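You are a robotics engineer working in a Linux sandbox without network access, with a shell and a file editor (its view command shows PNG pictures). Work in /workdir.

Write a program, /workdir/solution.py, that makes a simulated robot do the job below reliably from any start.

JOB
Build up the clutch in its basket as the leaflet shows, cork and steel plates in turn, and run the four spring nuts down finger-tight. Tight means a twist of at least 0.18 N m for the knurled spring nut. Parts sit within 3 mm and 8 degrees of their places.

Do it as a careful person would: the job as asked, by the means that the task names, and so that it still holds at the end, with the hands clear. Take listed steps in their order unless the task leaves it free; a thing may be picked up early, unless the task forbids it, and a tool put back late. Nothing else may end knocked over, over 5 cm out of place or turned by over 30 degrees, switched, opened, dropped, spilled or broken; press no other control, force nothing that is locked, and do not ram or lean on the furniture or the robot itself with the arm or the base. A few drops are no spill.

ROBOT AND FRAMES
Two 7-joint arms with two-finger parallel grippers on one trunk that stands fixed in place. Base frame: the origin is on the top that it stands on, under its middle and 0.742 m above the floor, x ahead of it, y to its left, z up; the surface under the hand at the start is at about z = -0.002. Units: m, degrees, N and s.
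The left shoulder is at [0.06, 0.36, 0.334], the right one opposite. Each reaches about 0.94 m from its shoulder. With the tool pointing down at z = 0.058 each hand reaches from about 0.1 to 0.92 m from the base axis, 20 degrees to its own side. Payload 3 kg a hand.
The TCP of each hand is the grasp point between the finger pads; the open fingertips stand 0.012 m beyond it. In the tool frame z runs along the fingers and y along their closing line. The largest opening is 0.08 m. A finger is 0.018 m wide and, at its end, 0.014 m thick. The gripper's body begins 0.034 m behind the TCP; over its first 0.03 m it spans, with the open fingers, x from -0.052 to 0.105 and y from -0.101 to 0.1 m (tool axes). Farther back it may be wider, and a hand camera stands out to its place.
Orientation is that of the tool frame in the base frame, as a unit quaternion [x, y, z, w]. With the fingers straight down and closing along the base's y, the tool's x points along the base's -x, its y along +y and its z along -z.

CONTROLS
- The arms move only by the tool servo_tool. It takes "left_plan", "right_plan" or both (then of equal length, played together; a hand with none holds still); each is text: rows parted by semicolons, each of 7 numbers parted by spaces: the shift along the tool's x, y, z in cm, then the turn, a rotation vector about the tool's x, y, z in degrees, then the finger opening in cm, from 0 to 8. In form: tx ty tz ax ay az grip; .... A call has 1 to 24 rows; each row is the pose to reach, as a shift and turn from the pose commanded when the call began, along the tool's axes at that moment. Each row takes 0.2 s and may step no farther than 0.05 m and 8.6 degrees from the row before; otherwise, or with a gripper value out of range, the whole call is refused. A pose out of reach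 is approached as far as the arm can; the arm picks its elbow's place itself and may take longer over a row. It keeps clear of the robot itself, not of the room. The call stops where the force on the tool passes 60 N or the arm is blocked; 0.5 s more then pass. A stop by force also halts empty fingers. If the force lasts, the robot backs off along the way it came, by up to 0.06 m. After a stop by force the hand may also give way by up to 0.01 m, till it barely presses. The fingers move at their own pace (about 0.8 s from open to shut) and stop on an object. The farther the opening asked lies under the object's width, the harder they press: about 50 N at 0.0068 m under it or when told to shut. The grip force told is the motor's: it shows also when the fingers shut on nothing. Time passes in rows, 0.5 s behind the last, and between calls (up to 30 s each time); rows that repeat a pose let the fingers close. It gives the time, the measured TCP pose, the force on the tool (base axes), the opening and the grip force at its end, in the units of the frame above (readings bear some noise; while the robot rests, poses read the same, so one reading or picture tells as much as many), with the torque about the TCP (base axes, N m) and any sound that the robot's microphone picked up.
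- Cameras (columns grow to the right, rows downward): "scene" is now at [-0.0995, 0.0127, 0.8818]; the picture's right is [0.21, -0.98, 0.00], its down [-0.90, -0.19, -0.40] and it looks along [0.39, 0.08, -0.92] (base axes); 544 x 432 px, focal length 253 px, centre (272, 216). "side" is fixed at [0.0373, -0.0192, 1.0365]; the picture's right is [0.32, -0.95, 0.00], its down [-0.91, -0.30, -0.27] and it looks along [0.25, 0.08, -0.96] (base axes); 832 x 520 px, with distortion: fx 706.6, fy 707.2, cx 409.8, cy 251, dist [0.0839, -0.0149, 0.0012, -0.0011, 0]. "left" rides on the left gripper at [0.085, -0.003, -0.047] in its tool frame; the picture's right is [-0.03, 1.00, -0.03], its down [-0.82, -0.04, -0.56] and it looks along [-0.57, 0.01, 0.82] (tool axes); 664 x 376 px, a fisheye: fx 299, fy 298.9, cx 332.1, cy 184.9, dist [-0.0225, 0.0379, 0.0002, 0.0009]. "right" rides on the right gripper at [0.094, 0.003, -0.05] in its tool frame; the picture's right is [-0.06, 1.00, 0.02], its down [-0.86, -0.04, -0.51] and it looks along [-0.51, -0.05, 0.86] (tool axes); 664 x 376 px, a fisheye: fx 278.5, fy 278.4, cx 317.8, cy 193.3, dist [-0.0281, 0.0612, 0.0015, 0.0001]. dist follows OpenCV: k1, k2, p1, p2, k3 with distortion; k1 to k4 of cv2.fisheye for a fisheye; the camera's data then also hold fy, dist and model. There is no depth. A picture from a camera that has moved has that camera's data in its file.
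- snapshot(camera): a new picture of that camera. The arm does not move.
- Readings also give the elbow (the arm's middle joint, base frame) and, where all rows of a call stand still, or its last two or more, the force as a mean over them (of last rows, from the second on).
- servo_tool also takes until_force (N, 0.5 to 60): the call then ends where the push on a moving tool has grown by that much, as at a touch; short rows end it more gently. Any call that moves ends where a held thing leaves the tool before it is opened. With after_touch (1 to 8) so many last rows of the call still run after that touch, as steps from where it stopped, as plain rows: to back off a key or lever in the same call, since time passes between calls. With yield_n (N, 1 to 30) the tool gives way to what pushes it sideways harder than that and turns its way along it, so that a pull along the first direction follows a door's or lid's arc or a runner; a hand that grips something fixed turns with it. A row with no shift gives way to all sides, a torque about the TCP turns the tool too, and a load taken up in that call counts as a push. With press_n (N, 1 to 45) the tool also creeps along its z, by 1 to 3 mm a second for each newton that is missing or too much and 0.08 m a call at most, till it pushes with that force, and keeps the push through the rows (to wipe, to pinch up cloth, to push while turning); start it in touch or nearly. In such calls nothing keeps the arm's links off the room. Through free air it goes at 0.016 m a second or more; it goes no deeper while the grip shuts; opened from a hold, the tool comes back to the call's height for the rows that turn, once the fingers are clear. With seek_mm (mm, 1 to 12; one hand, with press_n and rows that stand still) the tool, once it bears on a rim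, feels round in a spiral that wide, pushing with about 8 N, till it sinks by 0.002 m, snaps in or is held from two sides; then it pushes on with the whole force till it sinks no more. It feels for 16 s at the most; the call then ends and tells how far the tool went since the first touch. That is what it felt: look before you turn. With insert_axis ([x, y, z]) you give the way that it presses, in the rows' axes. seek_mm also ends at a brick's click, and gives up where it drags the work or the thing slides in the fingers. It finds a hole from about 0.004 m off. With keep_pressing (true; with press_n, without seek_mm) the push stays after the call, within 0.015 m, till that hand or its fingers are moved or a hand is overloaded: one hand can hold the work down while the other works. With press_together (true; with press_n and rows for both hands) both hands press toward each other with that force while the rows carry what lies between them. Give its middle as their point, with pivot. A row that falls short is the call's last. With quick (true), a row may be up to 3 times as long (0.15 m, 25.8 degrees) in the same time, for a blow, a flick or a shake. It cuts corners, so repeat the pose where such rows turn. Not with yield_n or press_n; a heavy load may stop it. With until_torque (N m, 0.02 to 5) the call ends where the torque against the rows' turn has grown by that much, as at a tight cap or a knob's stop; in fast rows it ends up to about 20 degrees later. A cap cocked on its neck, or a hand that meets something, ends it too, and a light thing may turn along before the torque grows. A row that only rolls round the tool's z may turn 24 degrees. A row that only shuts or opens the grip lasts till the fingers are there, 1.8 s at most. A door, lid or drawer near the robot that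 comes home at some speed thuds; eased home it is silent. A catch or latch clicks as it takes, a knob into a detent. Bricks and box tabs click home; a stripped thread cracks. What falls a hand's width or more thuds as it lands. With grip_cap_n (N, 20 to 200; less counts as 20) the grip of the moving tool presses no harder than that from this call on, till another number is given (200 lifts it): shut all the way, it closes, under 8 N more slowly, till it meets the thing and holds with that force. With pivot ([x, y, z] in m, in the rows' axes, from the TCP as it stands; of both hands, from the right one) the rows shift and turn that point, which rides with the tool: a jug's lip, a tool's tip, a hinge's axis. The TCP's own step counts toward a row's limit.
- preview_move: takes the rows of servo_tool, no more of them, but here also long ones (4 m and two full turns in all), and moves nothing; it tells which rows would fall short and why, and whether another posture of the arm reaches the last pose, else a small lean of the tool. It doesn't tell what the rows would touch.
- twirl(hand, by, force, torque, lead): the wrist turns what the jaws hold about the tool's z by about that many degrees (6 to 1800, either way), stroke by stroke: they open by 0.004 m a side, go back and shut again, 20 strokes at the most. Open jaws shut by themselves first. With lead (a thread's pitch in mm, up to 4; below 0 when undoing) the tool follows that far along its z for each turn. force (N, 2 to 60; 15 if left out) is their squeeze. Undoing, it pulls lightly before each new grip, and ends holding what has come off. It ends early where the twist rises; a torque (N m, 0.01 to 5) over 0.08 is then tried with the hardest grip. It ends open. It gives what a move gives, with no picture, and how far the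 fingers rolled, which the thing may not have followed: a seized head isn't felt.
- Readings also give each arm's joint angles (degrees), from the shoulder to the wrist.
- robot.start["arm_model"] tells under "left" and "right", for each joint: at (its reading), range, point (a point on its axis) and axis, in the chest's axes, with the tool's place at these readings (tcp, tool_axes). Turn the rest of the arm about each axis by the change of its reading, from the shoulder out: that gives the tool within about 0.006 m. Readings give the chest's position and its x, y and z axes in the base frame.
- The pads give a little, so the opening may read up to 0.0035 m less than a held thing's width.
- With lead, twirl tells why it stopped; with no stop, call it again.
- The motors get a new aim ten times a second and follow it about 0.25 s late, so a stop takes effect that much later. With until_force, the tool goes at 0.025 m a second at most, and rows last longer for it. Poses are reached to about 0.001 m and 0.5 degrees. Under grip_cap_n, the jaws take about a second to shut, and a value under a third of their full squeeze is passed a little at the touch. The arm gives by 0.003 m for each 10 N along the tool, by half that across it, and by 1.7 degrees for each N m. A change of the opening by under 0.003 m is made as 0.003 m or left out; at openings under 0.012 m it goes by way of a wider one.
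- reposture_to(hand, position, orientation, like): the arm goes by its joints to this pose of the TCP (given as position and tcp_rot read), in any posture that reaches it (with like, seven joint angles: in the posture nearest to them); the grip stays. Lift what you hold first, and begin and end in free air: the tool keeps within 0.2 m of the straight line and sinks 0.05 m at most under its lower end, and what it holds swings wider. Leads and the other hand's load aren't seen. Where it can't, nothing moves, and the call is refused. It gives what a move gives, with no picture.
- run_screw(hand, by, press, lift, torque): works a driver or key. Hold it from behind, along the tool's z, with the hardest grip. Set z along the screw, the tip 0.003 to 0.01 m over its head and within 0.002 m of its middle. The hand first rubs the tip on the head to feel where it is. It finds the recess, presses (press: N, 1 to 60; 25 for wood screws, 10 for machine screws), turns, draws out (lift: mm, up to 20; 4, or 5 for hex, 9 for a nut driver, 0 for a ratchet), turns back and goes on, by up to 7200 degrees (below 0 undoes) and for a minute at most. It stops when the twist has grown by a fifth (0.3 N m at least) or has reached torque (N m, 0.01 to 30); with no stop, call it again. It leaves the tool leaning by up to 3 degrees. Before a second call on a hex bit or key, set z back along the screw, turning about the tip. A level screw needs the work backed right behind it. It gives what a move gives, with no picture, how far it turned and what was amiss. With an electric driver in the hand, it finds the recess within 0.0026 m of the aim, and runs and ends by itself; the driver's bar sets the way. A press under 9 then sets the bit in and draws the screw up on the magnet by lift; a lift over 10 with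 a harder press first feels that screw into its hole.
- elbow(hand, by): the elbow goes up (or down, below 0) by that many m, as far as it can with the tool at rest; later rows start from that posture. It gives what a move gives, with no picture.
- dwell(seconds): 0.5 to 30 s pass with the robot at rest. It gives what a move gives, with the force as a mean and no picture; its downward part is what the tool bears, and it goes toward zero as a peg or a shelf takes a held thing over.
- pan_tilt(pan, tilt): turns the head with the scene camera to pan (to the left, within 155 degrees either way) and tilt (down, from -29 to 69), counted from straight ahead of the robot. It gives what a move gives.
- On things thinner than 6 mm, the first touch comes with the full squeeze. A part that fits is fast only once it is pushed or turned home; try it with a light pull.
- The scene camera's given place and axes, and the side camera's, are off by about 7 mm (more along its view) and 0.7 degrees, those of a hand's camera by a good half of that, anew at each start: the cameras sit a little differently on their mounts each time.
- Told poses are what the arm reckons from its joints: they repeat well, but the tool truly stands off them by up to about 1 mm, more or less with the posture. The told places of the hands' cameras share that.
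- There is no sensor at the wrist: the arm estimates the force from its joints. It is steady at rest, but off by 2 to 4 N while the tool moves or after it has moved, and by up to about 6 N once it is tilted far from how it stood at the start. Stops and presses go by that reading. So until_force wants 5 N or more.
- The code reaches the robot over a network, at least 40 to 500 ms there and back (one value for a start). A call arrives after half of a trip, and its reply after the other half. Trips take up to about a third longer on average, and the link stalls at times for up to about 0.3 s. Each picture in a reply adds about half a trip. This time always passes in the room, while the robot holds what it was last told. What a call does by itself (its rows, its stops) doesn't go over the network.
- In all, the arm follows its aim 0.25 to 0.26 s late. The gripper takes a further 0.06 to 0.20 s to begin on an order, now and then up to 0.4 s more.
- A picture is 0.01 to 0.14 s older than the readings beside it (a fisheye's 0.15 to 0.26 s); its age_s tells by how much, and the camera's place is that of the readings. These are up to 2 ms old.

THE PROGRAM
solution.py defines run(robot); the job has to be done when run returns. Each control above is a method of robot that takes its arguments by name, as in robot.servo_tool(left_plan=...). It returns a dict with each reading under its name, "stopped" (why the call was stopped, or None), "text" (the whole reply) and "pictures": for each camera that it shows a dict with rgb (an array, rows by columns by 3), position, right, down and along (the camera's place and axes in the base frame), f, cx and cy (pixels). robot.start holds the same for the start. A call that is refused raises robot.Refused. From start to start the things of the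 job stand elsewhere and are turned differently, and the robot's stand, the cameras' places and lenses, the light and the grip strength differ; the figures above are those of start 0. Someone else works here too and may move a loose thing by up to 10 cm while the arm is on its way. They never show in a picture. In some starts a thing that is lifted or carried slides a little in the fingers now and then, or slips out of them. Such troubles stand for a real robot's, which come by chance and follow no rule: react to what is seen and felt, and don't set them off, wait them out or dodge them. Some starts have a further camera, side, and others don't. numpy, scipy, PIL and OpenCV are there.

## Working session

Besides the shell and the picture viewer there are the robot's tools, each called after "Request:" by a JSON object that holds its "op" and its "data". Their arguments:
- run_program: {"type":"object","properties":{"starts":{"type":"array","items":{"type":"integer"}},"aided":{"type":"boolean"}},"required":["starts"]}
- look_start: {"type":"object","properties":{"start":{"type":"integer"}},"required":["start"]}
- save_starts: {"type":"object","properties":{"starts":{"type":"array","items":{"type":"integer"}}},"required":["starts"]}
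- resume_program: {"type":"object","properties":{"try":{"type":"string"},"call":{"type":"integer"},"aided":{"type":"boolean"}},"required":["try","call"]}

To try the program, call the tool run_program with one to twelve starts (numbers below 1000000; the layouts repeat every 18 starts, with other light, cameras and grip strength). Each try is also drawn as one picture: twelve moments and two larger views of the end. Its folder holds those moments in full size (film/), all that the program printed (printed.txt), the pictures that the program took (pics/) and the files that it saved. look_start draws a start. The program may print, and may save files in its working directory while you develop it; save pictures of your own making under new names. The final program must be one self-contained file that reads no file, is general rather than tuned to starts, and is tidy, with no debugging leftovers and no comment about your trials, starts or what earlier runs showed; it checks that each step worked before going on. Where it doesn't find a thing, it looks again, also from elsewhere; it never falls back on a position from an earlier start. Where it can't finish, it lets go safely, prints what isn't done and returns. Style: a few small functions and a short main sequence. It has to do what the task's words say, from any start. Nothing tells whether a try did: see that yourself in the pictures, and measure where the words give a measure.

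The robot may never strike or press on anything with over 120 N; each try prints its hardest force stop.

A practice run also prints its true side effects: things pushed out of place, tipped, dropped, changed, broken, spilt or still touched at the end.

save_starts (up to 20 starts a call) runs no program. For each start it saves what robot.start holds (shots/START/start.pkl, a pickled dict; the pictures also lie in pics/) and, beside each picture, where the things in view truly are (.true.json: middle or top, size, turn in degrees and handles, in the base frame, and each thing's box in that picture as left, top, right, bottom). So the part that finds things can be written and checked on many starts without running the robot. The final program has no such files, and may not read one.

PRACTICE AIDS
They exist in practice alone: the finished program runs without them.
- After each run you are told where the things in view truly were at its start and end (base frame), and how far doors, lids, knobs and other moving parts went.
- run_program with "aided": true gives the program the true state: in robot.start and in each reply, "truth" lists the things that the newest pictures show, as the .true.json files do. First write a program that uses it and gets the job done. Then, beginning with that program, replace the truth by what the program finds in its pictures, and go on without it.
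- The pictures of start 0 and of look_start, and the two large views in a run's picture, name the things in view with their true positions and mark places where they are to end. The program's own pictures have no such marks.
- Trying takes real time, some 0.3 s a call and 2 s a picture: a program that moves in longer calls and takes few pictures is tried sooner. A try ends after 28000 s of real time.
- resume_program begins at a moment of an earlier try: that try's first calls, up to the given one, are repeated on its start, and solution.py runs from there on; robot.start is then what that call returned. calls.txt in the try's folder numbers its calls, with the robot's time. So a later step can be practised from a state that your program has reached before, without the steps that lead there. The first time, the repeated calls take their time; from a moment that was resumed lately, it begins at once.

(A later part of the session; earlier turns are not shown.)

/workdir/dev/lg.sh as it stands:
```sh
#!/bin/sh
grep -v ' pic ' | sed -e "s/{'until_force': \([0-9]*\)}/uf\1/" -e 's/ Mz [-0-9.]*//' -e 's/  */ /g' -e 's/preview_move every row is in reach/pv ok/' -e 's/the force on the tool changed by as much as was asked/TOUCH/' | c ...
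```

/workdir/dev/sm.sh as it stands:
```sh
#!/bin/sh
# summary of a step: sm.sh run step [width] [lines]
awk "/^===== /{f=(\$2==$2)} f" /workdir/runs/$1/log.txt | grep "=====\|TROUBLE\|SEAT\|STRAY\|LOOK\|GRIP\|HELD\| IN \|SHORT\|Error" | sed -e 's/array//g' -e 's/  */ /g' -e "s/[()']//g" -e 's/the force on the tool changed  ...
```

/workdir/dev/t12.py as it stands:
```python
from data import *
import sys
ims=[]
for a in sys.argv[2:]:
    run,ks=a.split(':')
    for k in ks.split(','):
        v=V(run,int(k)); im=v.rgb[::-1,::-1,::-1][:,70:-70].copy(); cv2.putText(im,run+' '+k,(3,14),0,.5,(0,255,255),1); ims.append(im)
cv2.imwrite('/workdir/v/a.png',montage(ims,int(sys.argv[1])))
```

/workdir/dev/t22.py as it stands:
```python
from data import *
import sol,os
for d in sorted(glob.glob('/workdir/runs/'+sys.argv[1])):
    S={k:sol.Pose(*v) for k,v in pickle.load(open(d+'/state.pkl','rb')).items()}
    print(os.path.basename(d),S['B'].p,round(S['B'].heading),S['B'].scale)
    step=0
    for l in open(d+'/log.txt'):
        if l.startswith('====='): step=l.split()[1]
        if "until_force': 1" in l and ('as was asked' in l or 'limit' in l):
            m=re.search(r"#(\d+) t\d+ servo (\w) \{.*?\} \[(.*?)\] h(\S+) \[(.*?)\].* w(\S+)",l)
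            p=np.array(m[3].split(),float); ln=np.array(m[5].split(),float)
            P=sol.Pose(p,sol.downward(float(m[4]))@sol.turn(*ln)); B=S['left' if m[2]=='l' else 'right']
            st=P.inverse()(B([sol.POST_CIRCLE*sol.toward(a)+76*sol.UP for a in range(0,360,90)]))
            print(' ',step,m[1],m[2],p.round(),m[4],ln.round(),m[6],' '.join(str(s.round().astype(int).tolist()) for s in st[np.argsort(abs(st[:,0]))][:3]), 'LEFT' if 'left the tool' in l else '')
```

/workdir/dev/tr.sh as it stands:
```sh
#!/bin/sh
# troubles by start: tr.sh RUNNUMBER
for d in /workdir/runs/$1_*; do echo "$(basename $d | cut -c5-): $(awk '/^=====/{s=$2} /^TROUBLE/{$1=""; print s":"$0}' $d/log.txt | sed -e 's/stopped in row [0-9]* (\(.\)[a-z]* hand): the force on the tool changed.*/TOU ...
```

Request:
{"op": "run_program", "data": {"starts": [36,55,38,41,43,45,46,47,48,50,51,53], "aided": true}}

```text
start 36: the program ran to its end; ended at 2132 s after 1017 calls; force stops 0; side effects: none; picture: runs/036_start36/film.png
truly, at the start (base frame, m): cork-lined plate middle [0.244, 0.252, 0.019], turned -91.0 degrees; toothed steel plate middle [0.251, -0.239, 0.018], turned -81.0 degrees; cork-lined plate middle [0.251, 0.387, 0.019], turned -85.0 degrees; toothed steel plate middle [0.362, -0.244, 0.018], turned -106.0 degrees; cork-lined plate middle [0.385, 0.37, 0.019], turned -89.0 degrees; pressure plate middle [0.376, 0.251, 0.025], turned -94.0 degrees; brass thrust button middle [0.424, 0.056, 0.008], turned 25.0 degrees; clutch spring middle [0.315, 0.118, 0.008], turned 43.0 degrees; clutch spring middle [0.165, 0.083, 0.008], turned 96.0 degrees; clutch spring middle [0.407, -0.006, 0.008], turned 95.0 degrees; clutch spring middle [0.228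, -0.325, 0.008], turned -78.0 degrees; knurled spring nut middle [0.386, 0.147, 0.004], turned 120.0 degrees; knurled spring nut middle [0.131, -0.199, 0.004], turned 5.0 degrees; knurled spring nut middle [0.439, 0.12, 0.004], turned 47.0 degrees; knurled spring nut middle [0.373, -0.075, 0.018], turned -105.0 degrees; clutch pack leaflet middle [0.572, 0.084, 0.138], turned -91.0 degrees
truly, at the end (base frame, m): cork-lined plate middle [0.246, 0.073, 0.026], turned 135.0 degrees; toothed steel plate middle [0.246, 0.072, 0.029], turned -30.0 degrees; cork-lined plate middle [0.246, 0.072, 0.031], turned -136.0 degrees; toothed steel plate middle [0.245, 0.072, 0.034], turned -60.0 degrees; cork-lined plate middle [0.247, 0.072, 0.036], turned -135.0 degrees; pressure plate middle [0.246, 0.073, 0.046], turned -91.0 degrees; brass thrust button middle [0.247, 0.073, 0.054], turned -114.0 degrees; clutch spring middle [0.218, 0.073, 0.052], turned -48.0 degrees; clutch spring middle [0.274, 0.072, 0.052], turned -40.0 degrees; clutch spring middle [0.246, 0.101, 0.052], turned -130.0 degrees; clutch spring middle [0.245, 0.044, 0.052], turned -79.0 degrees; knurled spring nut middle [0.274, 0.072, 0.068], turned 66.0 degrees; knurled spring nut middle [0.246, 0.044, 0.068], turned -102.0 degrees; knurled spring nut middle [0.246, 0.1, 0.068], turned -168.0 degrees; knurled spring nut middle [0.218, 0.072, 0.068], turned 156.0 degrees
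1 troubles

start 55: the program ran to its end; ended at 1599 s after 898 calls; force stops 0; side effects: none; picture: runs/036_start55/film.png
truly, at the start (base frame, m): cork-lined plate middle [0.242, 0.199, 0.019], turned -83.0 degrees; toothed steel plate middle [0.275, -0.298, 0.018], turned -84.0 degrees; cork-lined plate middle [0.243, 0.337, 0.019], turned -96.0 degrees; toothed steel plate middle [0.429, -0.289, 0.018], turned -94.0 degrees; cork-lined plate middle [0.368, 0.335, 0.019], turned -87.0 degrees; pressure plate middle [0.385, 0.188, 0.026], turned -78.0 degrees; brass thrust button middle [0.438, -0.037, 0.009], turned 3.0 degrees; clutch spring middle [0.342, 0.043, 0.009], turned 75.0 degrees; clutch spring middle [0.396, 0.112, 0.009], turned -18.0 degrees; clutch spring middle [0.294, -0.146, 0.024], turned -11.0 degrees; clutch spring middle [0.154, -0.119, 0.009], turned 170.0 degrees; knurled spring nut middle [0.419, -0.019, 0.004], turned 53.0 degrees; knurled spring nut middle [0.331, -0.071, 0.004], turned -32.0 degrees; knurled spring nut middle [0.514, -0.233, 0.004], turned 133.0 degrees; knurled spring nut middle [0.22, -0.074, 0.004], turned 179.0 degrees; clutch pack leaflet middle [0.579, 0.094, 0.122], turned -87.0 degrees
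truly, at the end (base frame, m): cork-lined plate middle [0.261, 0.016, 0.027], turned -88.0 degrees; toothed steel plate middle [0.261, 0.015, 0.03], turned 93.0 degrees; cork-lined plate middle [0.262, 0.016, 0.032], turned -132.0 degrees; toothed steel plate middle [0.261, 0.015, 0.035], turned -58.0 degrees; cork-lined plate middle [0.261, 0.015, 0.037], turned -132.0 degrees; pressure plate middle [0.262, 0.016, 0.047], turned -87.0 degrees; brass thrust button middle [0.262, 0.016, 0.055], turned 30.0 degrees; clutch spring middle [0.289, 0.017, 0.053], turned -74.0 degrees; clutch spring middle [0.26, 0.043, 0.053], turned -15.0 degrees; clutch spring middle [0.233, 0.015, 0.053], turned -8.0 degrees; clutch spring middle [0.263, -0.013, 0.053], turned 158.0 degrees; knurled spring nut middle [0.26, 0.043, 0.069], turned -66.0 degrees; knurled spring nut middle [0.233, 0.014, 0.069], turned 170.0 degrees; knurled spring nut middle [0.263, -0.013, 0.069], turned -1.0 degrees; knurled spring nut middle [0.289, 0.016, 0.069], turned 16.0 degrees
0 troubles

start 38: the program ran to its end; ended at 3420 s after 1571 calls; force stops 0; side effects: none; picture: runs/036_start38/film.png
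truly, at the start (base frame, m): cork-lined plate middle [0.274, 0.19, 0.014], turned -100.0 degrees; toothed steel plate middle [0.244, -0.283, 0.013], turned -103.0 degrees; cork-lined plate middle [0.289, 0.342, 0.014], turned -82.0 degrees; toothed steel plate middle [0.394, -0.292, 0.013], turned -98.0 degrees; cork-lined plate middle [0.44, 0.332, 0.014], turned -80.0 degrees; pressure plate middle [0.427, 0.183, 0.021], turned -96.0 degrees; brass thrust button middle [0.068, -0.115, 0.004], turned -77.0 degrees; clutch spring middle [0.128, 0.063, 0.004], turned 151.0 degrees; clutch spring middle [0.302, -0.179, 0.019], turned -48.0 degrees; clutch spring middle [0.456, -0.19, 0.004], turned -26.0 degrees; clutch spring middle [0.147, -0.045, 0.004], turned 69.0 degrees; knurled spring nut middle [0.363, 0.017, -0.001], turned 19.0 degrees; knurled spring nut middle [0.409, -0.045, -0.001], turned 40.0 degrees; knurled spring nut middle [0.341, 0.107, -0.001], turned -27.0 degrees; knurled spring nut middle [0.386, -0.383, -0.001], turned 84.0 degrees; clutch pack leaflet middle [0.591, -0.082, 0.129], turned -95.0 degrees
truly, at the end (base frame, m): cork-lined plate middle [0.262, 0.028, 0.022], turned -139.0 degrees; toothed steel plate middle [0.262, 0.028, 0.025], turned -5.0 degrees; cork-lined plate middle [0.262, 0.028, 0.027], turned -139.0 degrees; toothed steel plate middle [0.262, 0.029, 0.03], turned -123.0 degrees; cork-lined plate middle [0.262, 0.029, 0.032], turned 86.0 degrees; pressure plate middle [0.262, 0.029, 0.042], turned 176.0 degrees; brass thrust button middle [0.263, 0.029, 0.05], turned -21.0 degrees; clutch spring middle [0.29, 0.026, 0.048], turned 117.0 degrees; clutch spring middle [0.26, 0.001, 0.048], turned -37.0 degrees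; clutch spring middle [0.264, 0.057, 0.048], turned 59.0 degrees; clutch spring middle [0.233, 0.031, 0.048], turned -10.0 degrees; knurled spring nut middle [0.233, 0.031, 0.064], turned -138.0 degrees; knurled spring nut middle [0.259, 0.0, 0.064], turned -45.0 degrees; knurled spring nut middle [0.29, 0.026, 0.064], turned -159.0 degrees; knurled spring nut middle [0.264, 0.057, 0.064], turned -14.0 degrees
6 troubles

start 41: the program ran to its end; ended at 1601 s after 880 calls; force stops 1, the hardest at 60 N; side effects: none; picture: runs/036_start41/film.png
truly, at the start (base frame, m): cork-lined plate middle [0.257, 0.152, 0.018], turned -89.0 degrees; toothed steel plate middle [0.314, -0.328, 0.017], turned -87.0 degrees; cork-lined plate middle [0.262, 0.286, 0.018], turned -92.0 degrees; toothed steel plate middle [0.439, -0.317, 0.017], turned -87.0 degrees; cork-lined plate middle [0.381, 0.281, 0.018], turned -87.0 degrees; pressure plate middle [0.402, 0.138, 0.025], turned -82.0 degrees; brass thrust button middle [0.224, -0.212, 0.007], turned -150.0 degrees; clutch spring middle [0.53, -0.256, 0.007], turned 115.0 degrees; clutch spring middle [0.533, -0.358, 0.007], turned 154.0 degrees; clutch spring middle [0.434, -0.077, 0.007], turned -149.0 degrees; clutch spring middle [0.471, -0.129, 0.022], turned 46.0 degrees; knurled spring nut middle [0.246, 0.039, 0.003], turned -95.0 degrees; knurled spring nut middle [0.368, 0.046, 0.003], turned 93.0 degrees; knurled spring nut middle [0.44, 0.018, 0.003], turned 119.0 degrees; knurled spring nut middle [0.376, -0.003, 0.003], turned -42.0 degrees; clutch pack leaflet middle [0.619, 0.004, 0.128], turned -86.0 degrees
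truly, at the end (base frame, m): cork-lined plate middle [0.293, -0.018, 0.026], turned -86.0 degrees; toothed steel plate middle [0.293, -0.019, 0.028], turned -57.0 degrees; cork-lined plate middle [0.293, -0.018, 0.031], turned 139.0 degrees; toothed steel plate middle [0.292, -0.018, 0.033], turned -146.0 degrees; cork-lined plate middle [0.293, -0.018, 0.036], turned 139.0 degrees; pressure plate middle [0.292, -0.018, 0.046], turned -86.0 degrees; brass thrust button middle [0.292, -0.018, 0.053], turned -30.0 degrees; clutch spring middle [0.291, 0.009, 0.051], turned 29.0 degrees; clutch spring middle [0.295, -0.046, 0.051], turned -112.0 degrees; clutch spring middle [0.32, -0.016, 0.051], turned -145.0 degrees; clutch spring middle [0.265, -0.02, 0.051], turned -85.0 degrees; knurled spring nut middle [0.321, -0.017, 0.067], turned -64.0 degrees; knurled spring nut middle [0.291, 0.009, 0.067], turned 106.0 degrees; knurled spring nut middle [0.295, -0.046, 0.067], turned 160.0 degrees; knurled spring nut middle [0.265, -0.02, 0.067], turned 88.0 degrees
0 troubles

start 43: the program ran to its end; ended at 1806 s after 986 calls; force stops 0; side effects: none; picture: runs/036_start43/film.png
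truly, at the start (base frame, m): cork-lined plate middle [0.259, 0.249, 0.011], turned -83.0 degrees; toothed steel plate middle [0.241, -0.231, 0.01], turned -91.0 degrees; cork-lined plate middle [0.27, 0.377, 0.011], turned -93.0 degrees; toothed steel plate middle [0.374, -0.23, 0.01], turned -88.0 degrees; cork-lined plate middle [0.405, 0.395, 0.011], turned -91.0 degrees; pressure plate middle [0.415, 0.244, 0.018], turned -88.0 degrees; brass thrust button middle [0.312, 0.017, 0.001], turned -106.0 degrees; clutch spring middle [0.263, -0.073, 0.016], turned -65.0 degrees; clutch spring middle [0.205, -0.309, 0.001], turned 156.0 degrees; clutch spring middle [0.46, 0.016, 0.001], turned 21.0 degrees; clutch spring middle [0.471, -0.025, 0.001], turned 89.0 degrees; knurled spring nut middle [0.391, 0.085, -0.004], turned 69.0 degrees; knurled spring nut middle [0.169, -0.077, -0.004], turned -101.0 degrees; knurled spring nut middle [0.386, 0.131, -0.004], turned 145.0 degrees; knurled spring nut middle [0.327, 0.123, -0.004], turned 75.0 degrees; clutch pack leaflet middle [0.586, 0.077, 0.125], turned -91.0 degrees
truly, at the end (base frame, m): cork-lined plate middle [0.26, 0.083, 0.019], turned -136.0 degrees; toothed steel plate middle [0.259, 0.082, 0.022], turned -61.0 degrees; cork-lined plate middle [0.259, 0.082, 0.024], turned 135.0 degrees; toothed steel plate middle [0.26, 0.083, 0.027], turned -122.0 degrees; cork-lined plate middle [0.259, 0.082, 0.029], turned -46.0 degrees; pressure plate middle [0.259, 0.082, 0.04], turned 179.0 degrees; brass thrust button middle [0.258, 0.082, 0.047], turned 161.0 degrees; clutch spring middle [0.23, 0.083, 0.045], turned -82.0 degrees; clutch spring middle [0.26, 0.111, 0.045], turned 111.0 degrees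; clutch spring middle [0.288, 0.082, 0.045], turned -86.0 degrees; clutch spring middle [0.259, 0.054, 0.045], turned -2.0 degrees; knurled spring nut middle [0.288, 0.082, 0.062], turned 119.0 degrees; knurled spring nut middle [0.26, 0.111, 0.062], turned 83.0 degrees; knurled spring nut middle [0.259, 0.054, 0.062], turned -107.0 degrees; knurled spring nut middle [0.231, 0.083, 0.062], turned -175.0 degrees
1 troubles

start 45: the program ran to its end; ended at 1828 s after 989 calls; force stops 0; side effects: none; picture: runs/036_start45/film.png
truly, at the start (base frame, m): cork-lined plate middle [0.31, 0.205, 0.02], turned -83.0 degrees; toothed steel plate middle [0.294, -0.287, 0.02], turned -88.0 degrees; cork-lined plate middle [0.289, 0.335, 0.02], turned -97.0 degrees; toothed steel plate middle [0.445, -0.294, 0.02], turned -92.0 degrees; cork-lined plate middle [0.442, 0.339, 0.02], turned -85.0 degrees; pressure plate middle [0.446, 0.191, 0.027], turned -90.0 degrees; brass thrust button middle [0.224, -0.113, 0.01], turned 33.0 degrees; clutch spring middle [0.474, 0.052, 0.01], turned 160.0 degrees; clutch spring middle [0.257, -0.035, 0.01], turned -63.0 degrees; clutch spring middle [0.175, -0.187, 0.01], turned 97.0 degrees; clutch spring middle [0.2, -0.009, 0.01], turned 127.0 degrees; knurled spring nut middle [0.169, -0.056, 0.005], turned -5.0 degrees; knurled spring nut middle [0.429, -0.114, 0.02], turned 123.0 degrees; knurled spring nut middle [0.53, -0.205, 0.005], turned -106.0 degrees; knurled spring nut middle [0.171, -0.151, 0.005], turned 1.0 degrees; clutch pack leaflet middle [0.631, 0.018, 0.124], turned -91.0 degrees
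truly, at the end (base frame, m): cork-lined plate middle [0.305, 0.025, 0.028], turned 134.0 degrees; toothed steel plate middle [0.304, 0.025, 0.031], turned -32.0 degrees; cork-lined plate middle [0.305, 0.025, 0.033], turned -46.0 degrees; toothed steel plate middle [0.304, 0.025, 0.036], turned -61.0 degrees; cork-lined plate middle [0.305, 0.024, 0.038], turned -136.0 degrees; pressure plate middle [0.305, 0.025, 0.048], turned -1.0 degrees; brass thrust button middle [0.304, 0.024, 0.055], turned 167.0 degrees; clutch spring middle [0.304, -0.003, 0.054], turned -126.0 degrees; clutch spring middle [0.276, 0.025, 0.054], turned -6.0 degrees; clutch spring middle [0.306, 0.052, 0.054], turned 81.0 degrees; clutch spring middle [0.333, 0.024, 0.054], turned 67.0 degrees; knurled spring nut middle [0.277, 0.025, 0.069], turned -170.0 degrees; knurled spring nut middle [0.332, 0.024, 0.069], turned -58.0 degrees; knurled spring nut middle [0.305, 0.053, 0.069], turned 5.0 degrees; knurled spring nut middle [0.304, -0.003, 0.069], turned 122.0 degrees
1 troubles

start 46: the program ran to its end; ended at 2228 s after 1038 calls; force stops 1, the hardest at 61 N; side effects: none; picture: runs/036_start46/film.png
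truly, at the start (base frame, m): cork-lined plate middle [0.256, 0.254, 0.012], turned -100.0 degrees; toothed steel plate middle [0.3, -0.236, 0.011], turned -85.0 degrees; cork-lined plate middle [0.238, 0.393, 0.012], turned -82.0 degrees; toothed steel plate middle [0.431, -0.229, 0.011], turned -100.0 degrees; cork-lined plate middle [0.394, 0.412, 0.012], turned -81.0 degrees; pressure plate middle [0.425, 0.254, 0.019], turned -77.0 degrees; brass thrust button middle [0.22, -0.172, 0.002], turned -25.0 degrees; clutch spring middle [0.455, 0.123, 0.002], turned 142.0 degrees; clutch spring middle [0.159, 0.057, 0.002], turned -138.0 degrees; clutch spring middle [0.334, -0.333, 0.002], turned 50.0 degrees; clutch spring middle [0.347, -0.07, 0.018], turned 107.0 degrees; knurled spring nut middle [0.155, 0.231, -0.003], turned 82.0 degrees; knurled spring nut middle [0.192, -0.084, -0.003], turned -177.0 degrees; knurled spring nut middle [0.357, 0.045, -0.003], turned -98.0 degrees; knurled spring nut middle [0.302, 0.001, -0.003], turned 76.0 degrees; clutch pack leaflet middle [0.609, 0.103, 0.122], turned -85.0 degrees
truly, at the end (base frame, m): cork-lined plate middle [0.283, 0.076, 0.022], turned -130.0 degrees; toothed steel plate middle [0.284, 0.076, 0.024], turned -115.0 degrees; cork-lined plate middle [0.284, 0.077, 0.027], turned 5.0 degrees; toothed steel plate middle [0.283, 0.076, 0.029], turned -146.0 degrees; cork-lined plate middle [0.283, 0.076, 0.032], turned -130.0 degrees; pressure plate middle [0.284, 0.075, 0.042], turned -175.0 degrees; brass thrust button middle [0.284, 0.075, 0.05], turned -141.0 degrees; clutch spring middle [0.281, 0.105, 0.048], turned 27.0 degrees; clutch spring middle [0.313, 0.078, 0.048], turned -92.0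 degrees; clutch spring middle [0.285, 0.046, 0.048], turned 69.0 degrees; clutch spring middle [0.254, 0.074, 0.048], turned 37.0 degrees; knurled spring nut middle [0.286, 0.047, 0.065], turned 110.0 degrees; knurled spring nut middle [0.281, 0.106, 0.065], turned -113.0 degrees; knurled spring nut middle [0.313, 0.079, 0.065], turned 144.0 degrees; knurled spring nut middle [0.254, 0.074, 0.065], turned -14.0 degrees
2 troubles

start 47: the program ran to its end; ended at 1718 s after 876 calls; force stops 0; side effects: none; picture: runs/036_start47/film.png
truly, at the start (base frame, m): cork-lined plate middle [0.245, 0.264, 0.02], turned -87.0 degrees; toothed steel plate middle [0.276, -0.233, 0.019], turned -92.0 degrees; cork-lined plate middle [0.232, 0.401, 0.02], turned -72.0 degrees; toothed steel plate middle [0.42, -0.23, 0.019], turned -88.0 degrees; cork-lined plate middle [0.386, 0.381, 0.02], turned -77.0 degrees; pressure plate middle [0.382, 0.246, 0.026], turned -79.0 degrees; brass thrust button middle [0.493, -0.206, 0.009], turned -20.0 degrees; clutch spring middle [0.271, -0.114, 0.024], turned 152.0 degrees; clutch spring middle [0.231, 0.003, 0.009], turned 67.0 degrees; clutch spring middle [0.163, -0.001, 0.009], turned -70.0 degrees; clutch spring middle [0.383, 0.164, 0.009], turned -168.0 degrees; knurled spring nut middle [0.272, -0.147, 0.005], turned -74.0 degrees; knurled spring nut middle [0.409, -0.068, 0.019], turned -1.0 degrees; knurled spring nut middle [0.176, -0.1, 0.005], turned 157.0 degrees; knurled spring nut middle [0.351, 0.013, 0.005], turned -84.0 degrees; clutch pack leaflet middle [0.604, 0.105, 0.141], turned -89.0 degrees
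truly, at the end (base frame, m): cork-lined plate middle [0.27, 0.077, 0.027], turned -178.0 degrees; toothed steel plate middle [0.271, 0.077, 0.03], turned -151.0 degrees; cork-lined plate middle [0.27, 0.077, 0.037], turned 1.0 degrees; toothed steel plate middle [0.271, 0.077, 0.035], turned -29.0 degrees; cork-lined plate middle [0.27, 0.078, 0.032], turned -133.0 degrees; pressure plate middle [0.271, 0.077, 0.047], turned -179.0 degrees; brass thrust button middle [0.271, 0.077, 0.054], turned -168.0 degrees; clutch spring middle [0.272, 0.05, 0.053], turned 153.0 degrees; clutch spring middle [0.298, 0.079, 0.053], turned 97.0 degrees; clutch spring middle [0.243, 0.077, 0.053], turned -158.0 degrees; clutch spring middle [0.269, 0.106, 0.053], turned -166.0 degrees; knurled spring nut middle [0.271, 0.05, 0.068], turned -106.0 degrees; knurled spring nut middle [0.27, 0.105, 0.068], turned -66.0 degrees; knurled spring nut middle [0.243, 0.076, 0.068], turned 172.0 degrees; knurled spring nut middle [0.298, 0.078, 0.068], turned -114.0 degrees
0 troubles

start 48: the program ran to its end; ended at 1651 s after 917 calls; force stops 0; side effects: none; picture: runs/036_start48/film.png
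truly, at the start (base frame, m): cork-lined plate middle [0.271, 0.201, 0.019], turned -92.0 degrees; toothed steel plate middle [0.273, -0.274, 0.018], turned -75.0 degrees; cork-lined plate middle [0.312, 0.352, 0.019], turned -103.0 degrees; toothed steel plate middle [0.433, -0.28, 0.018], turned -90.0 degrees; cork-lined plate middle [0.438, 0.347, 0.019], turned -90.0 degrees; pressure plate middle [0.433, 0.199, 0.026], turned -86.0 degrees; brass thrust button middle [0.32, -0.118, 0.025], turned -131.0 degrees; clutch spring middle [0.193, 0.023, 0.009], turned -37.0 degrees; clutch spring middle [0.413, -0.114, 0.025], turned -99.0 degrees; clutch spring middle [0.225, 0.101, 0.006], turned 53.0 degrees; clutch spring middle [0.259, -0.041, 0.009], turned 168.0 degrees; knurled spring nut middle [0.445, -0.047, 0.004], turned -13.0 degrees; knurled spring nut middle [0.282, 0.11, 0.004], turned -9.0 degrees; knurled spring nut middle [0.433, -0.359, 0.004], turned -113.0 degrees; knurled spring nut middle [0.204, -0.044, 0.004], turned -114.0 degrees; clutch pack leaflet middle [0.614, -0.001, 0.126], turned -90.0 degrees
truly, at the end (base frame, m): cork-lined plate middle [0.295, 0.033, 0.029], turned -136.0 degrees; toothed steel plate middle [0.296, 0.033, 0.031], turned -120.0 degrees; cork-lined plate middle [0.296, 0.033, 0.034], turned -1.0 degrees; toothed steel plate middle [0.295, 0.033, 0.037], turned -151.0 degrees; cork-lined plate middle [0.296, 0.033, 0.039], turned 44.0 degrees; pressure plate middle [0.296, 0.033, 0.05], turned 179.0 degrees; brass thrust button middle [0.296, 0.033, 0.058], turned -162.0 degrees; clutch spring middle [0.266, 0.034, 0.056], turned 7.0 degrees; clutch spring middle [0.295, 0.004, 0.056], turned -85.0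 degrees; clutch spring middle [0.296, 0.064, 0.056], turned 55.0 degrees; clutch spring middle [0.326, 0.033, 0.056], turned 137.0 degrees; knurled spring nut middle [0.296, 0.063, 0.073], turned -144.0 degrees; knurled spring nut middle [0.326, 0.033, 0.073], turned -97.0 degrees; knurled spring nut middle [0.296, 0.003, 0.073], turned 73.0 degrees; knurled spring nut middle [0.266, 0.033, 0.073], turned 8.0 degrees
0 troubles

start 50: the program ran to its end; ended at 1608 s after 898 calls; force stops 0; side effects: none; picture: runs/036_start50/film.png
truly, at the start (base frame, m): cork-lined plate middle [0.331, 0.3, 0.015], turned -95.0 degrees; toothed steel plate middle [0.294, -0.188, 0.014], turned -105.0 degrees; cork-lined plate middle [0.336, 0.442, 0.015], turned -95.0 degrees; toothed steel plate middle [0.422, -0.195, 0.014], turned -86.0 degrees; cork-lined plate middle [0.478, 0.413, 0.015], turned -81.0 degrees; pressure plate middle [0.478, 0.279, 0.022], turned -100.0 degrees; brass thrust button middle [0.208, 0.201, 0.005], turned 173.0 degrees; clutch spring middle [0.336, -0.055, 0.021], turned 162.0 degrees; clutch spring middle [0.453, 0.045, 0.005], turned 153.0 degrees; clutch spring middle [0.246, -0.26, 0.005], turned -107.0 degrees; clutch spring middle [0.168, -0.035, 0.005], turned -30.0 degrees; knurled spring nut middle [0.414, -0.281, 0.0], turned 174.0 degrees; knurled spring nut middle [0.427, 0.089, 0.0], turned -133.0 degrees; knurled spring nut middle [0.274, 0.066, 0.0], turned 137.0 degrees; knurled spring nut middle [0.515, -0.14, 0.0], turned 120.0 degrees; clutch pack leaflet middle [0.63, 0.105, 0.118], turned -96.0 degrees
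truly, at the end (base frame, m): cork-lined plate middle [0.319, 0.127, 0.025], turned -140.0 degrees; toothed steel plate middle [0.319, 0.127, 0.027], turned -155.0 degrees; cork-lined plate middle [0.32, 0.127, 0.03], turned -139.0 degrees; toothed steel plate middle [0.319, 0.127, 0.032], turned -35.0 degrees; cork-lined plate middle [0.32, 0.127, 0.035], turned -140.0 degrees; pressure plate middle [0.319, 0.126, 0.046], turned 175.0 degrees; brass thrust button middle [0.319, 0.126, 0.054], turned 138.0 degrees; clutch spring middle [0.349, 0.124, 0.052], turned 157.0 degrees; clutch spring middle [0.29, 0.129, 0.052], turned -167.0 degrees; clutch spring middle [0.322, 0.156, 0.052], turned -97.0 degrees; clutch spring middle [0.316, 0.097, 0.052], turned -95.0 degrees; knurled spring nut middle [0.322, 0.157, 0.068], turned 160.0 degrees; knurled spring nut middle [0.349, 0.125, 0.068], turned -145.0 degrees; knurled spring nut middle [0.29, 0.13, 0.068], turned 145.0 degrees; knurled spring nut middle [0.317, 0.097, 0.068], turned -148.0 degrees
0 troubles

start 51: the program ran to its end; ended at 2478 s after 1203 calls; force stops 0; side effects: none; picture: runs/036_start51/film.png
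truly, at the start (base frame, m): cork-lined plate middle [0.273, 0.25, 0.016], turned -92.0 degrees; toothed steel plate middle [0.245, -0.231, 0.015], turned -89.0 degrees; cork-lined plate middle [0.282, 0.394, 0.016], turned -90.0 degrees; toothed steel plate middle [0.376, -0.244, 0.015], turned -100.0 degrees; cork-lined plate middle [0.414, 0.391, 0.016], turned -94.0 degrees; pressure plate middle [0.405, 0.243, 0.023], turned -87.0 degrees; brass thrust button middle [0.29, -0.149, 0.006], turned 131.0 degrees; clutch spring middle [0.293, 0.166, 0.003], turned 173.0 degrees; clutch spring middle [0.343, 0.119, 0.006], turned 33.0 degrees; clutch spring middle [0.144, -0.141, 0.006], turned 4.0 degrees; clutch spring middle [0.488, -0.233, 0.006], turned -55.0 degrees; knurled spring nut middle [0.156, 0.188, 0.001], turned 116.0 degrees; knurled spring nut middle [0.16, -0.025, 0.001], turned -37.0 degrees; knurled spring nut middle [0.284, -0.313, 0.001], turned 79.0 degrees; knurled spring nut middle [0.164, 0.06, 0.001], turned 63.0 degrees; clutch pack leaflet middle [0.586, 0.047, 0.126], turned -94.0 degrees
truly, at the end (base frame, m): cork-lined plate middle [0.268, 0.084, 0.025], turned -137.0 degrees; toothed steel plate middle [0.269, 0.084, 0.028], turned -33.0 degrees; cork-lined plate middle [0.268, 0.084, 0.03], turned 132.0 degrees; toothed steel plate middle [0.269, 0.084, 0.033], turned 116.0 degrees; cork-lined plate middle [0.269, 0.084, 0.036], turned -2.0 degrees; pressure plate middle [0.269, 0.083, 0.046], turned -94.0 degrees; brass thrust button middle [0.269, 0.083, 0.054], turned 170.0 degrees; clutch spring middle [0.299, 0.083, 0.052], turned 16.0 degrees; clutch spring middle [0.239, 0.084, 0.052], turned 60.0 degrees; clutch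 spring middle [0.268, 0.054, 0.052], turned 0.0 degrees; clutch spring middle [0.27, 0.114, 0.052], turned 92.0 degrees; knurled spring nut middle [0.298, 0.082, 0.068], turned 74.0 degrees; knurled spring nut middle [0.267, 0.054, 0.068], turned 176.0 degrees; knurled spring nut middle [0.27, 0.113, 0.068], turned 53.0 degrees; knurled spring nut middle [0.239, 0.085, 0.068], turned 66.0 degrees
2 troubles

start 53: the program ran to its end; ended at 2517 s after 1557 calls; force stops 0; side effects: none; picture: runs/036_start53/film.png
truly, at the start (base frame, m): cork-lined plate middle [0.306, 0.24, 0.014], turned -80.0 degrees; toothed steel plate middle [0.267, -0.265, 0.013], turned -89.0 degrees; cork-lined plate middle [0.297, 0.368, 0.014], turned -94.0 degrees; toothed steel plate middle [0.385, -0.276, 0.013], turned -108.0 degrees; cork-lined plate middle [0.457, 0.354, 0.014], turned -88.0 degrees; pressure plate middle [0.435, 0.209, 0.021], turned -96.0 degrees; brass thrust button middle [0.363, 0.004, 0.004], turned -117.0 degrees; clutch spring middle [0.299, -0.186, 0.001], turned 176.0 degrees; clutch spring middle [0.211, 0.011, 0.004], turned 72.0 degrees; clutch spring middle [0.353, 0.08, 0.004], turned -85.0 degrees; clutch spring middle [0.411, 0.021, 0.004], turned -130.0 degrees; knurled spring nut middle [0.407, -0.356, -0.001], turned -167.0 degrees; knurled spring nut middle [0.179, 0.074, -0.001], turned -28.0 degrees; knurled spring nut middle [0.296, -0.038, -0.001], turned -18.0 degrees; knurled spring nut middle [0.229, -0.357, -0.001], turned 55.0 degrees; clutch pack leaflet middle [0.609, 0.038, 0.13], turned -96.0 degrees
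truly, at the end (base frame, m): cork-lined plate middle [0.276, 0.049, 0.023], turned -4.0 degrees; toothed steel plate middle [0.276, 0.05, 0.026], turned -34.0 degrees; cork-lined plate middle [0.276, 0.049, 0.028], turned -49.0 degrees; toothed steel plate middle [0.277, 0.05, 0.031], turned -154.0 degrees; cork-lined plate middle [0.276, 0.049, 0.034], turned -140.0 degrees; pressure plate middle [0.276, 0.05, 0.044], turned 176.0 degrees; brass thrust button middle [0.276, 0.051, 0.052], turned -2.0 degrees; clutch spring middle [0.278, 0.079, 0.05], turned 142.0 degrees; clutch spring middle [0.248, 0.052, 0.05], turned -142.0 degrees; clutch spring middle [0.305, 0.047, 0.05], turned 46.0 degrees; clutch spring middle [0.275, 0.021, 0.05], turned 151.0 degrees; knurled spring nut middle [0.407, -0.356, -0.001], turned -167.0 degrees; knurled spring nut middle [0.305, 0.048, 0.066], turned 78.0 degrees; knurled spring nut middle [0.247, 0.052, 0.066], turned -149.0 degrees; knurled spring nut middle [0.176, -0.358, -0.001], turned 53.0 degrees
Stopped: the left hand cannot get there. Not done: spring nut, spring nut.
7 troubles
```

```bash
cd /workdir; sh dev/tr.sh 036; for d in runs/036*; do echo $(basename $d) $(grep -h -o "grip_cap_n': 200.* w[0-9.]* [0-9.]*" $d/log.txt -m1 | awk '{print $NF}') $(grep TWIST $d/log.txt | awk '{print $2}' | sed 's/\.\{8\}/8/'); done
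```

```text
start36: 9:spring slipped out;
start38: 1:steel plate is not on its seat;4x1: TOUCHl;6: it found no way there; nothing moved;
start41: 
start43: 8:spring has moved;
start45: 7:right hand fell short;
start46: 11: it found no way there; nothing moved;12:jaws came off the nut;
start47: 
start48: 
start50: 
start51: 3:steel plate has slid in the fingers;4:cork plate slipped out;
start53: 13:spring nut has moved;6x13:left hand cannot get there;
start55: 
036_start36 68.0 8..TT 8..TT 8..TT 8..TT
036_start38 63.1 8....TT 8....TT 8....TT 8....TT
036_start41 63.9 8...TT 8...TT 8...TT 8...TT
036_start43 58.1 8...TT 8...TT 8...TT 8...TT
036_start45 61.1 8...TT 8...TT 8...TT 8...TT
036_start46 57.9 8.....TT ....... ......TT 8.....TT .......T......TT
036_start47 59.7 8..TT 8..TT 8..TT 8..TT
036_start48 65.4 8....TT 8....TT 8.....TT 8.....TT
036_start50 67.0 8...TT 8....TT 8....TT 8....TT
036_start51 45.4 8....TT 8..T.TT 8.....T.T,,,,TT 8....TT
036_start53 63.9 8......TT 8......TT
036_start55 62.4 8..TT 8..TT 8..TT 8..TT
```

```bash
cd /workdir; cp -r src dev/src_036; for s in 41 46; do grep -B5 -A3 "passed its limit" runs/036_start$s/log.txt | grep -v "^   *{" | sh dev/lg.sh 210; echo; done; sh dev/sm.sh 036_start38 1 190 40
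```

```text
 fit button_outline 1 [0.39 0.3 0.96] [-0. -0. -0.] 0.59
 #362 t664 servo l uf12 [292.5 -18.4 103.1] h-45.6 [-0.04 -0.11] F [-1.2, -0.4, 0.3] w16.9 63.9 [ 46 9 11 148 -5 22 16] 
 #363 t669 servo l uf7 [292.9 -18.5 67. ] h-45.6 [-0.04 -0.11] F [0.9, 0.6, 1.1] w16.9 64.4 [ 50 16 7 147 -6 17 17] 
 IN [ 0.47 -0.16 45.46] h120.0 ax[-0.04 -0.04] s1.000
 #364 t670 servo l [292.7 -19.2 66.5] h-45.6 [ 0.11 -0.04] F [-0.3, 0.9, 0.7] w24.4 0.0 [ 50 16 7 147 -6 17 17] the force on the tool passed its limit at 60 N (the readings are from after the stop) 
 #365 t672 servo l [292.6 -19. 114.4] h-45.6 [ 0.21 -0.09] F [-0.6, 0.2, 0.0] w24.4 0.0 [ 48 8 10 148 -3 24 15] 
 #366 pv ok
 #367 t673 servo l [285.1 -12. 114.5] h-39.9 [ 0.18 -0.19] F [2.3, -0.9, -0.8] w80.1 0.1 [ 49 6 10 150 -2 24 20] 

 #801 t1687 servo l [256. 73.7 77.4] h-10.7 [-0.23 0.02] F [2.3, 0.4, -1.7] w25.3 0.0 [ 32 4 22 165 -8 12 50] 
 #802 t1690 servo l {'until_torque': 0.4} [252.2 73.9 76.7] h168.7 [-0.02 -0.23] F [-14.4, 4.4, 11.8] w17.3 57.6 [ 10 5 42 165 -16 12 -124] 
 #803 t1694 servo l [256.3 73.7 76.5] h-10.6 [-0.02 -0.23] F [1.7, 0.9, -1.0] w25.3 0.1 [ 36 4 18 165 -7 11 50] 
 #804 t1697 servo l {'until_torque': 0.4} [251.9 74.1 77.4] h169.0 [ 0.11 -0.01] F [-14.9, 7.4, 12.3] w16.3 57.4 [ 16 4 37 165 -13 12 -126] 
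 #805 t1701 servo l [256.5 73.3 76.8] h-10.4 [-0.16 -0.45] F [2.2, 1.9, -2.6] w25.3 0.1 [ 39 4 15 165 -7 11 50] 
 #806 t1702 servo l {'until_torque': 0.4} [256.4 73.2 77.2] h-10.4 [-0.27 -0.44] F [2.0, 0.7, 0.2] w16.3 57.6 [ 39 4 15 165 -7 12 50] the force on the tool passed its limit at 61 N (the readings are from after 
 #807 t1704 servo l [256.4 73.2 77.2] h-10.6 [-0.27 -0.44] F [3.2, 1.3, -1.9] w25.3 0.0 [ 39 4 15 165 -7 12 50] 
TROUBLE the jaws came off the nut
 TWIST .......

===== 1 steel plate
 LOOK pic 37 steel [ 244 -282 13] t0 s15.4 -> steel [ 244 -283 14] t0 s14.9 [plate, [ 0.15, 0.24, -0.61], 0]
 GRIP steel [ 244 -283 14] t0 s14.9 w13.0 [ -0.09 -43.12 8.62] h-89.7 ax[ 0.09 -0.4 ] s1.023
 HELD steel plate pic 39 [ 0.1 -43.2 8.44] h-89.9 ax[-0.05 -0.1 ] s1.023 [plate, [ 0.39, -0.46, 1.12], 0]
 IN [ 0.42 -0.3 46.83] h134.8 ax[ 0.16 -0.14] s1.000
 SEAT 1 pic 42 False []
TROUBLE the steel plate is not on its seat
 SEAT 1 pic 45 False []
 STRAY steel [257 -29 18] t28 s8.0 from [261.68 28.85 -6.31]
 STRAY steel [ 270 -453 -5] t2 s4.8 from [ 272.24 -451.49 -6.31]
 STRAY steel [257 -29 18] t28 s8.6 from [257.11 -28.82 18.49]
 LOOK pic 71 steel [257 -29 18] t28 s8.0 -> steel [257 -29 18] t28 s8.6 [plate, [-0.25, 0.21, -0.4 ], 28]
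TROUBLE stopped in row 1 left hand: TOUCH
 SEAT 1 pic 75 False []
 STRAY steel [257 -29 18] t28 s8.9 from [261.68 28.85 -6.31]
 STRAY steel [ 270 -454 -5] t2 s4.7 from [ 273.14 -443.72 -6.31]
 STRAY steel [257 -29 18] t28 s8.0 from [257.42 -28.99 18.34]
 LOOK pic 101 steel [257 -29 18] t28 s8.9 -> steel [257 -29 18] t28 s8.0 [plate, [-0.25, 0.1 , -0.45], 28]
TROUBLE stopped in row 1 left hand: TOUCH
 SEAT 1 pic 105 False []
 STRAY steel [257 -29 19] t28 s8.5 from [261.68 28.85 -6.31]
 STRAY steel [ 271 -455 -5] t3 s4.9 from [ 271. -453.54 -6.31]
 STRAY steel [257 -29 18] t28 s8.1 from [257.35 -29.06 18.64]
 LOOK pic 131 steel [257 -29 19] t28 s8.5 -> steel [257 -29 18] t28 s8.1 [plate, [-0.36, 0.11, -0.47], 28]
TROUBLE stopped in row 1 left hand: TOUCH
 SEAT 1 pic 135 False []
 STRAY steel [257 -29 19] t28 s8.4 from [261.68 28.85 -6.31]
 STRAY steel [ 270 -451 -3] t2 s4.8 from [ 269.98 -451.78 -6.31]
 STRAY steel [257 -29 19] t28 s9.0 from [257.41 -28.97 18.64]
 LOOK pic 161 steel [257 -29 19] t28 s8.4 -> steel [257 -29 19] t28 s9.0 [plate, [-0.26, 0.29, -0.58], 28]
TROUBLE stopped in row 1 left hand: TOUCH
 SEAT 1 pic 165 False []
 STRAY steel [257 -29 18] t28 s7.3 from [261.68 28.85 -6.31]
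 STRAY steel [ 275 -452 -6] t4 s4.9 from [ 270.63 -453.35 -6.31]
 STRAY steel [257 -29 18] t28 s7.3 from [257.38 -28.9 18.4 ]
 LOOK pic 191 steel [257 -29 18] t28 s7.3 -> steel [257 -29 18] t28 s7.3 [plate, [-0.14, 0.01, -0.32], 28]
 GRIP steel [257 -29 18] t28 s7.3 w13.0 [ -0.42 -43.26 8.53] h-120.0 ax[-0.11 -0.11] s1.023
 HELD steel plate pic 193 [ -0.56 -43.97 8.46] h-120.6 ax[-0.22 0.81] s1.023 [plate, [0.23, 0.33, 0.43], 1]
 IN [-0.28 0.46 46.29] h164.7 ax[ 0.18 -0. ] s1.000
 STRAY steel [241 32 43] t48 s3.6 from [261.51 28.66 23.76]
```

```bash
cd /workdir && awk '/HELD steel plate pic 39/{f=1} f' runs/036_start38/log.txt | head -10 | sh dev/lg.sh 170; grep -B2 "TROUBLE stopped in row 1" runs/036_start38/log.txt | grep -v "^TROUB\|fit" | sh dev/lg.sh 170; grep -B7 -A5 "found no way" runs/036_start38/log.txt runs/036_start46/log.txt -h | sh dev/lg.sh 170; grep -B5 -A3 "TROUBLE.*fell short" runs/036_start45/log.txt | sh dev/lg.sh 170; cd dev; python3 t22.py '036_start38'; python3 t12.py 3 036_start38:39,40,41,71,72,192
```

```text
 #161 t337 servo l uf12 [289.9 -4.4 83.6] h-139.3 [-0.11 -0.04] F [0.4, -0.2, -0.7] w13.0 63.0 [ 48 11 9 150 -5 19 -78] 
 #162 t338 servo l [290. -4.4 83.8] h-139.3 [-0.11 -0.04] F [0.5, -0.2, -0.8] w13.0 62.8 [ 48 11 9 150 -5 19 -78] 
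 #163 t339 servo l [290. -4.3 83.8] h-139.3 [-0.11 -0.04] F [0.4, -0.2, -0.8] w13.0 62.8 [ 48 11 9 150 -5 19 -78] 
 #164 t344 servo l uf7 [289.2 -3.8 49.5] h-139.3 [-0.11 -0.04] F [1.2, -1.4, 1.2] w13.0 62.5 [ 51 18 6 149 -7 13 -77] TOUCH 
 IN [ 0.42 -0.3 46.83] h134.8 ax[ 0.16 -0.14] s1.000
 #165 t345 servo l [289.5 -4.1 49.4] h-139.3 [-0.11 -0.04] F [1.0, -0.7, 0.8] w20.9 0.1 [ 51 18 6 149 -7 13 -77] 
 #166 t346 servo l [289.9 -3.3 111.4] h-139.3 [-0.11 -0.04] F [0.6, -0.2, -1.5] w20.9 0.2 [ 48 6 9 151 -2 23 -80] 
 #167 pv ok
 #168 t351 servo l [260. 38.2 111.2] h-79.7 [0.31 0.19] F [0.9, -1.7, -1.4] w79.9 0.0 [ 50 0 8 160 1 21 -22] 
 #280 t603 servo l uf12 [223.6 -67.8 30.8] h-52.6 [-19.1 20.15] F [0.0, 0.0, 1.4] w23.8 0.2 [ 80 30 -8 125 -8 51 30] TOUCH 
--
 #387 t853 servo l uf12 [285.1 -72.4 30.7] h-135.4 [18.7 20.3] F [1.0, -1.5, 2.1] w23.8 0.2 [ 60 33 6 119 -20 54 -58] TOUCH 
--
 #494 t1094 servo l uf12 [224. -67.9 30.7] h-52.6 [-19.14 20.3 ] F [3.0, -0.3, 2.9] w23.3 0.0 [ 83 31 -10 125 -6 51 28] TOUCH 
--
 #602 t1342 servo l uf12 [285. -72.1 30.6] h-135.0 [18.96 20.75] F [2.2, -0.9, 2.3] w22.8 0.0 [ 65 33 2 119 -17 54 -59] TOUCH 
 #916 t2033 servo l uf7 [ 67.1 -115.4 17.8] h-109.7 [ 0.07 -0.09] F [2.0, -0.7, 0.5] w26.9 0.0 [ 52 33 30 136 -48 22 14] 
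 #917 t2034 servo l {'grip_cap_n': 200} [ 67.1 -115.3 17.9] h-109.7 [ 0.07 -0.09] F [2.0, -0.8, 0.7] w17.3 63.0 [ 52 33 30 136 -48 22 14] 
 GRIP thrus [ 67 -115 3] t0 s16.8 w17.3 [ 0.49 0.17 25.04] h-109.8 ax[-0.09 -0.07] s1.023
 #918 t2037 servo l uf20 [ 68.1 -115.1 42.6] h-109.7 [ 0.07 -0.09] F [1.0, -0.7, -0.8] w17.3 63.5 [ 48 29 34 138 -44 24 10] 
 #919 t2039 servo l [ 67.7 -114.5 111.2] h-109.7 [ 0.07 -0.09] F [0.5, -0.8, -2.0] w17.3 62.9 [ 37 18 48 141 -29 29 0] 
 #920 t2040 servo l [ 67.7 -115.9 190.2] h-109.7 [ 0.07 -0.09] F [1.3, 0.4, -2.0] w17.3 62.7 [ 4 9 85 141 -14 39 -10] 
 #921 t2045 servo l [320.2 -1.2 230.9] h-109.7 [-0.09 -0.07] F [-0.7, -0.2, 1.8] w17.3 63.2 [-52 30 106 143 -37 52 -28] 
TROUBLE it found no way there; nothing moved
 #922 t2047 servo l [320. -1.2 230.8] h-109.7 [ 0.07 -0.09] F [-0.6, -0.3, 1.7] w17.3 63.3 [-52 30 106 143 -37 52 -28] 
 #923 t2048 servo l [319.9 -0.2 230.6] h-109.7 [ 0.07 -0.09] F [-0.5, -0.2, 1.5] w17.3 63.0 [-52 30 106 143 -37 52 -28] 
 #924 t2053 repos l [319.8 -0.2 229.6] h-109.7 [-0.03 -0.16] F [1.9, 1.0, -1.4] w17.3 63.0 [ 54 -9 0 146 0 43 -56] 
 #925 pv ok
 #926 t2057 servo l [380.2 70.9 111.4] h-109.7 [-0.03 -0.16] F [1.8, 0.5, -1.4] w17.3 62.9 [ 48 6 -5 151 2 23 -69] 
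--
 #553 t1147 servo r uf7 [304.6 -6.4 8.6] h100.1 [ -0.2 -17.99] F [2.3, -1.4, 1.6] w25.6 0.1 [ 17 32 33 152 10 -11 -67] 
 #554 t1148 servo r {'grip_cap_n': 200} [304.5 -6.4 8.6] h100.1 [ -0.2 -17.99] F [2.2, -1.5, 1.7] w16.1 58.0 [ 17 32 33 152 10 -11 -67] 
 GRIP nut [303 1 -3] t0 s23.7 w16.1 [-2.21 0.02 18.82] h100.7 ax[-17.7 0.2] s1.068
 #555 t1151 servo r uf20 [304.5 -6.5 33.9] h100.1 [ -0.2 -17.99] F [0.3, -1.8, -1.8] w16.1 58.3 [ 13 28 37 154 10 -7 -65] 
 #556 t1153 servo r [304.5 -6.5 113.2] h100.0 [ -0.06 -17.97] F [1.0, -1.3, -0.6] w16.0 57.7 [-15 14 66 158 14 5 -64] 
 #557 t1155 servo r [304.1 -6. 190.3] h100.1 [ -0.04 -17.98] F [0.9, -1.5, -0.8] w16.0 57.8 [-74 16 124 158 2 19 -52] 
 #558 t1157 servo r [319.1 -0.1 229.9] h100.1 [ -0.12 -18.07] F [1.8, -1.9, -2.5] w16.0 58.0 [-81 19 130 154 -2 27 -49] 
TROUBLE it found no way there; nothing moved
 #559 t1159 servo r [319.1 -0.1 229.9] h100.1 [ -0.12 -18.07] F [1.8, -1.8, -2.5] w16.0 58.2 [-81 19 130 154 -2 27 -49] 
 #560 t1160 servo r [320.2 -0.2 229.7] h100.1 [ -0.04 -17.98] F [1.1, -1.6, -1.8] w16.0 57.7 [-80 19 129 154 -2 27 -49] 
 #561 t1166 repos r [320.4 0.5 230.6] h99.8 [ 0.06 -17.8 ] F [3.8, -2.0, -0.1] w16.0 58.1 [ 67 -13 -16 153 20 29 -65] 
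 #562 pv ok
 #563 t1170 servo r [169.2 -36.1 113. ] h-169.8 [ -0.1 -18.27] F [2.7, 0.8, -2.2] w16.0 58.9 [ 81 -2 -14 159 26 36 -145] 
 #395 pv ok
 #396 t756 servo r [255.4 -36.3 116.6] h63.4 [ 0.09 -16.56] F [-0.9, 0.9, 0.4] w79.6 0.2 [ 60 1 12 164 57 -3 -50] 
 #397 t758 servo r [255.5 -37.9 116. ] h50.5 [ -0.16 -18.27] F [-1.1, 1.3, 0.2] w79.6 0.1 [ 88 3 -13 164 64 -8 -40] 
 #398 t759 servo r uf12 [255.5 -37.9 115.9] h50.4 [ -0.08 -18.23] F [-1.1, 1.2, 0.3] w23.4 0.1 [ 88 3 -13 164 64 -8 -40] 
TROUBLE the right hand fell short
SHORT right [255.32 -37.32 52.26] h50.0 ax[11.38 13.56] s1.000
 #399 pv ok
 #400 t763 servo r [269.1 19.5 116.2] h40.1 [-0.03 -0.25] F [-0.8, 2.0, 0.2] w79.9 0.0 [129 14 -63 149 28 27 1] 
036_start38 [261.68  28.85  -6.31] -184 1.0232772542279074
  1 280 l [224. -68.  31.] -52.6 [-19.  20.] as [40, 115, 12] [40, 77, -2] [78, 110, 24] 
  1 387 l [285. -72.  31.] -135.4 [19. 20.] as [41, -77, -2] [41, -115, 11] [78, -72, 10] 
  1 494 l [224. -68.  31.] -52.6 [-19.  20.] as [40, 114, 12] [40, 77, -2] [78, 110, 25] 
  1 602 l [285. -72.  31.] -135.0 [19. 21.] as [41, -76, -2] [41, -114, 12] [79, -71, 11] 
```

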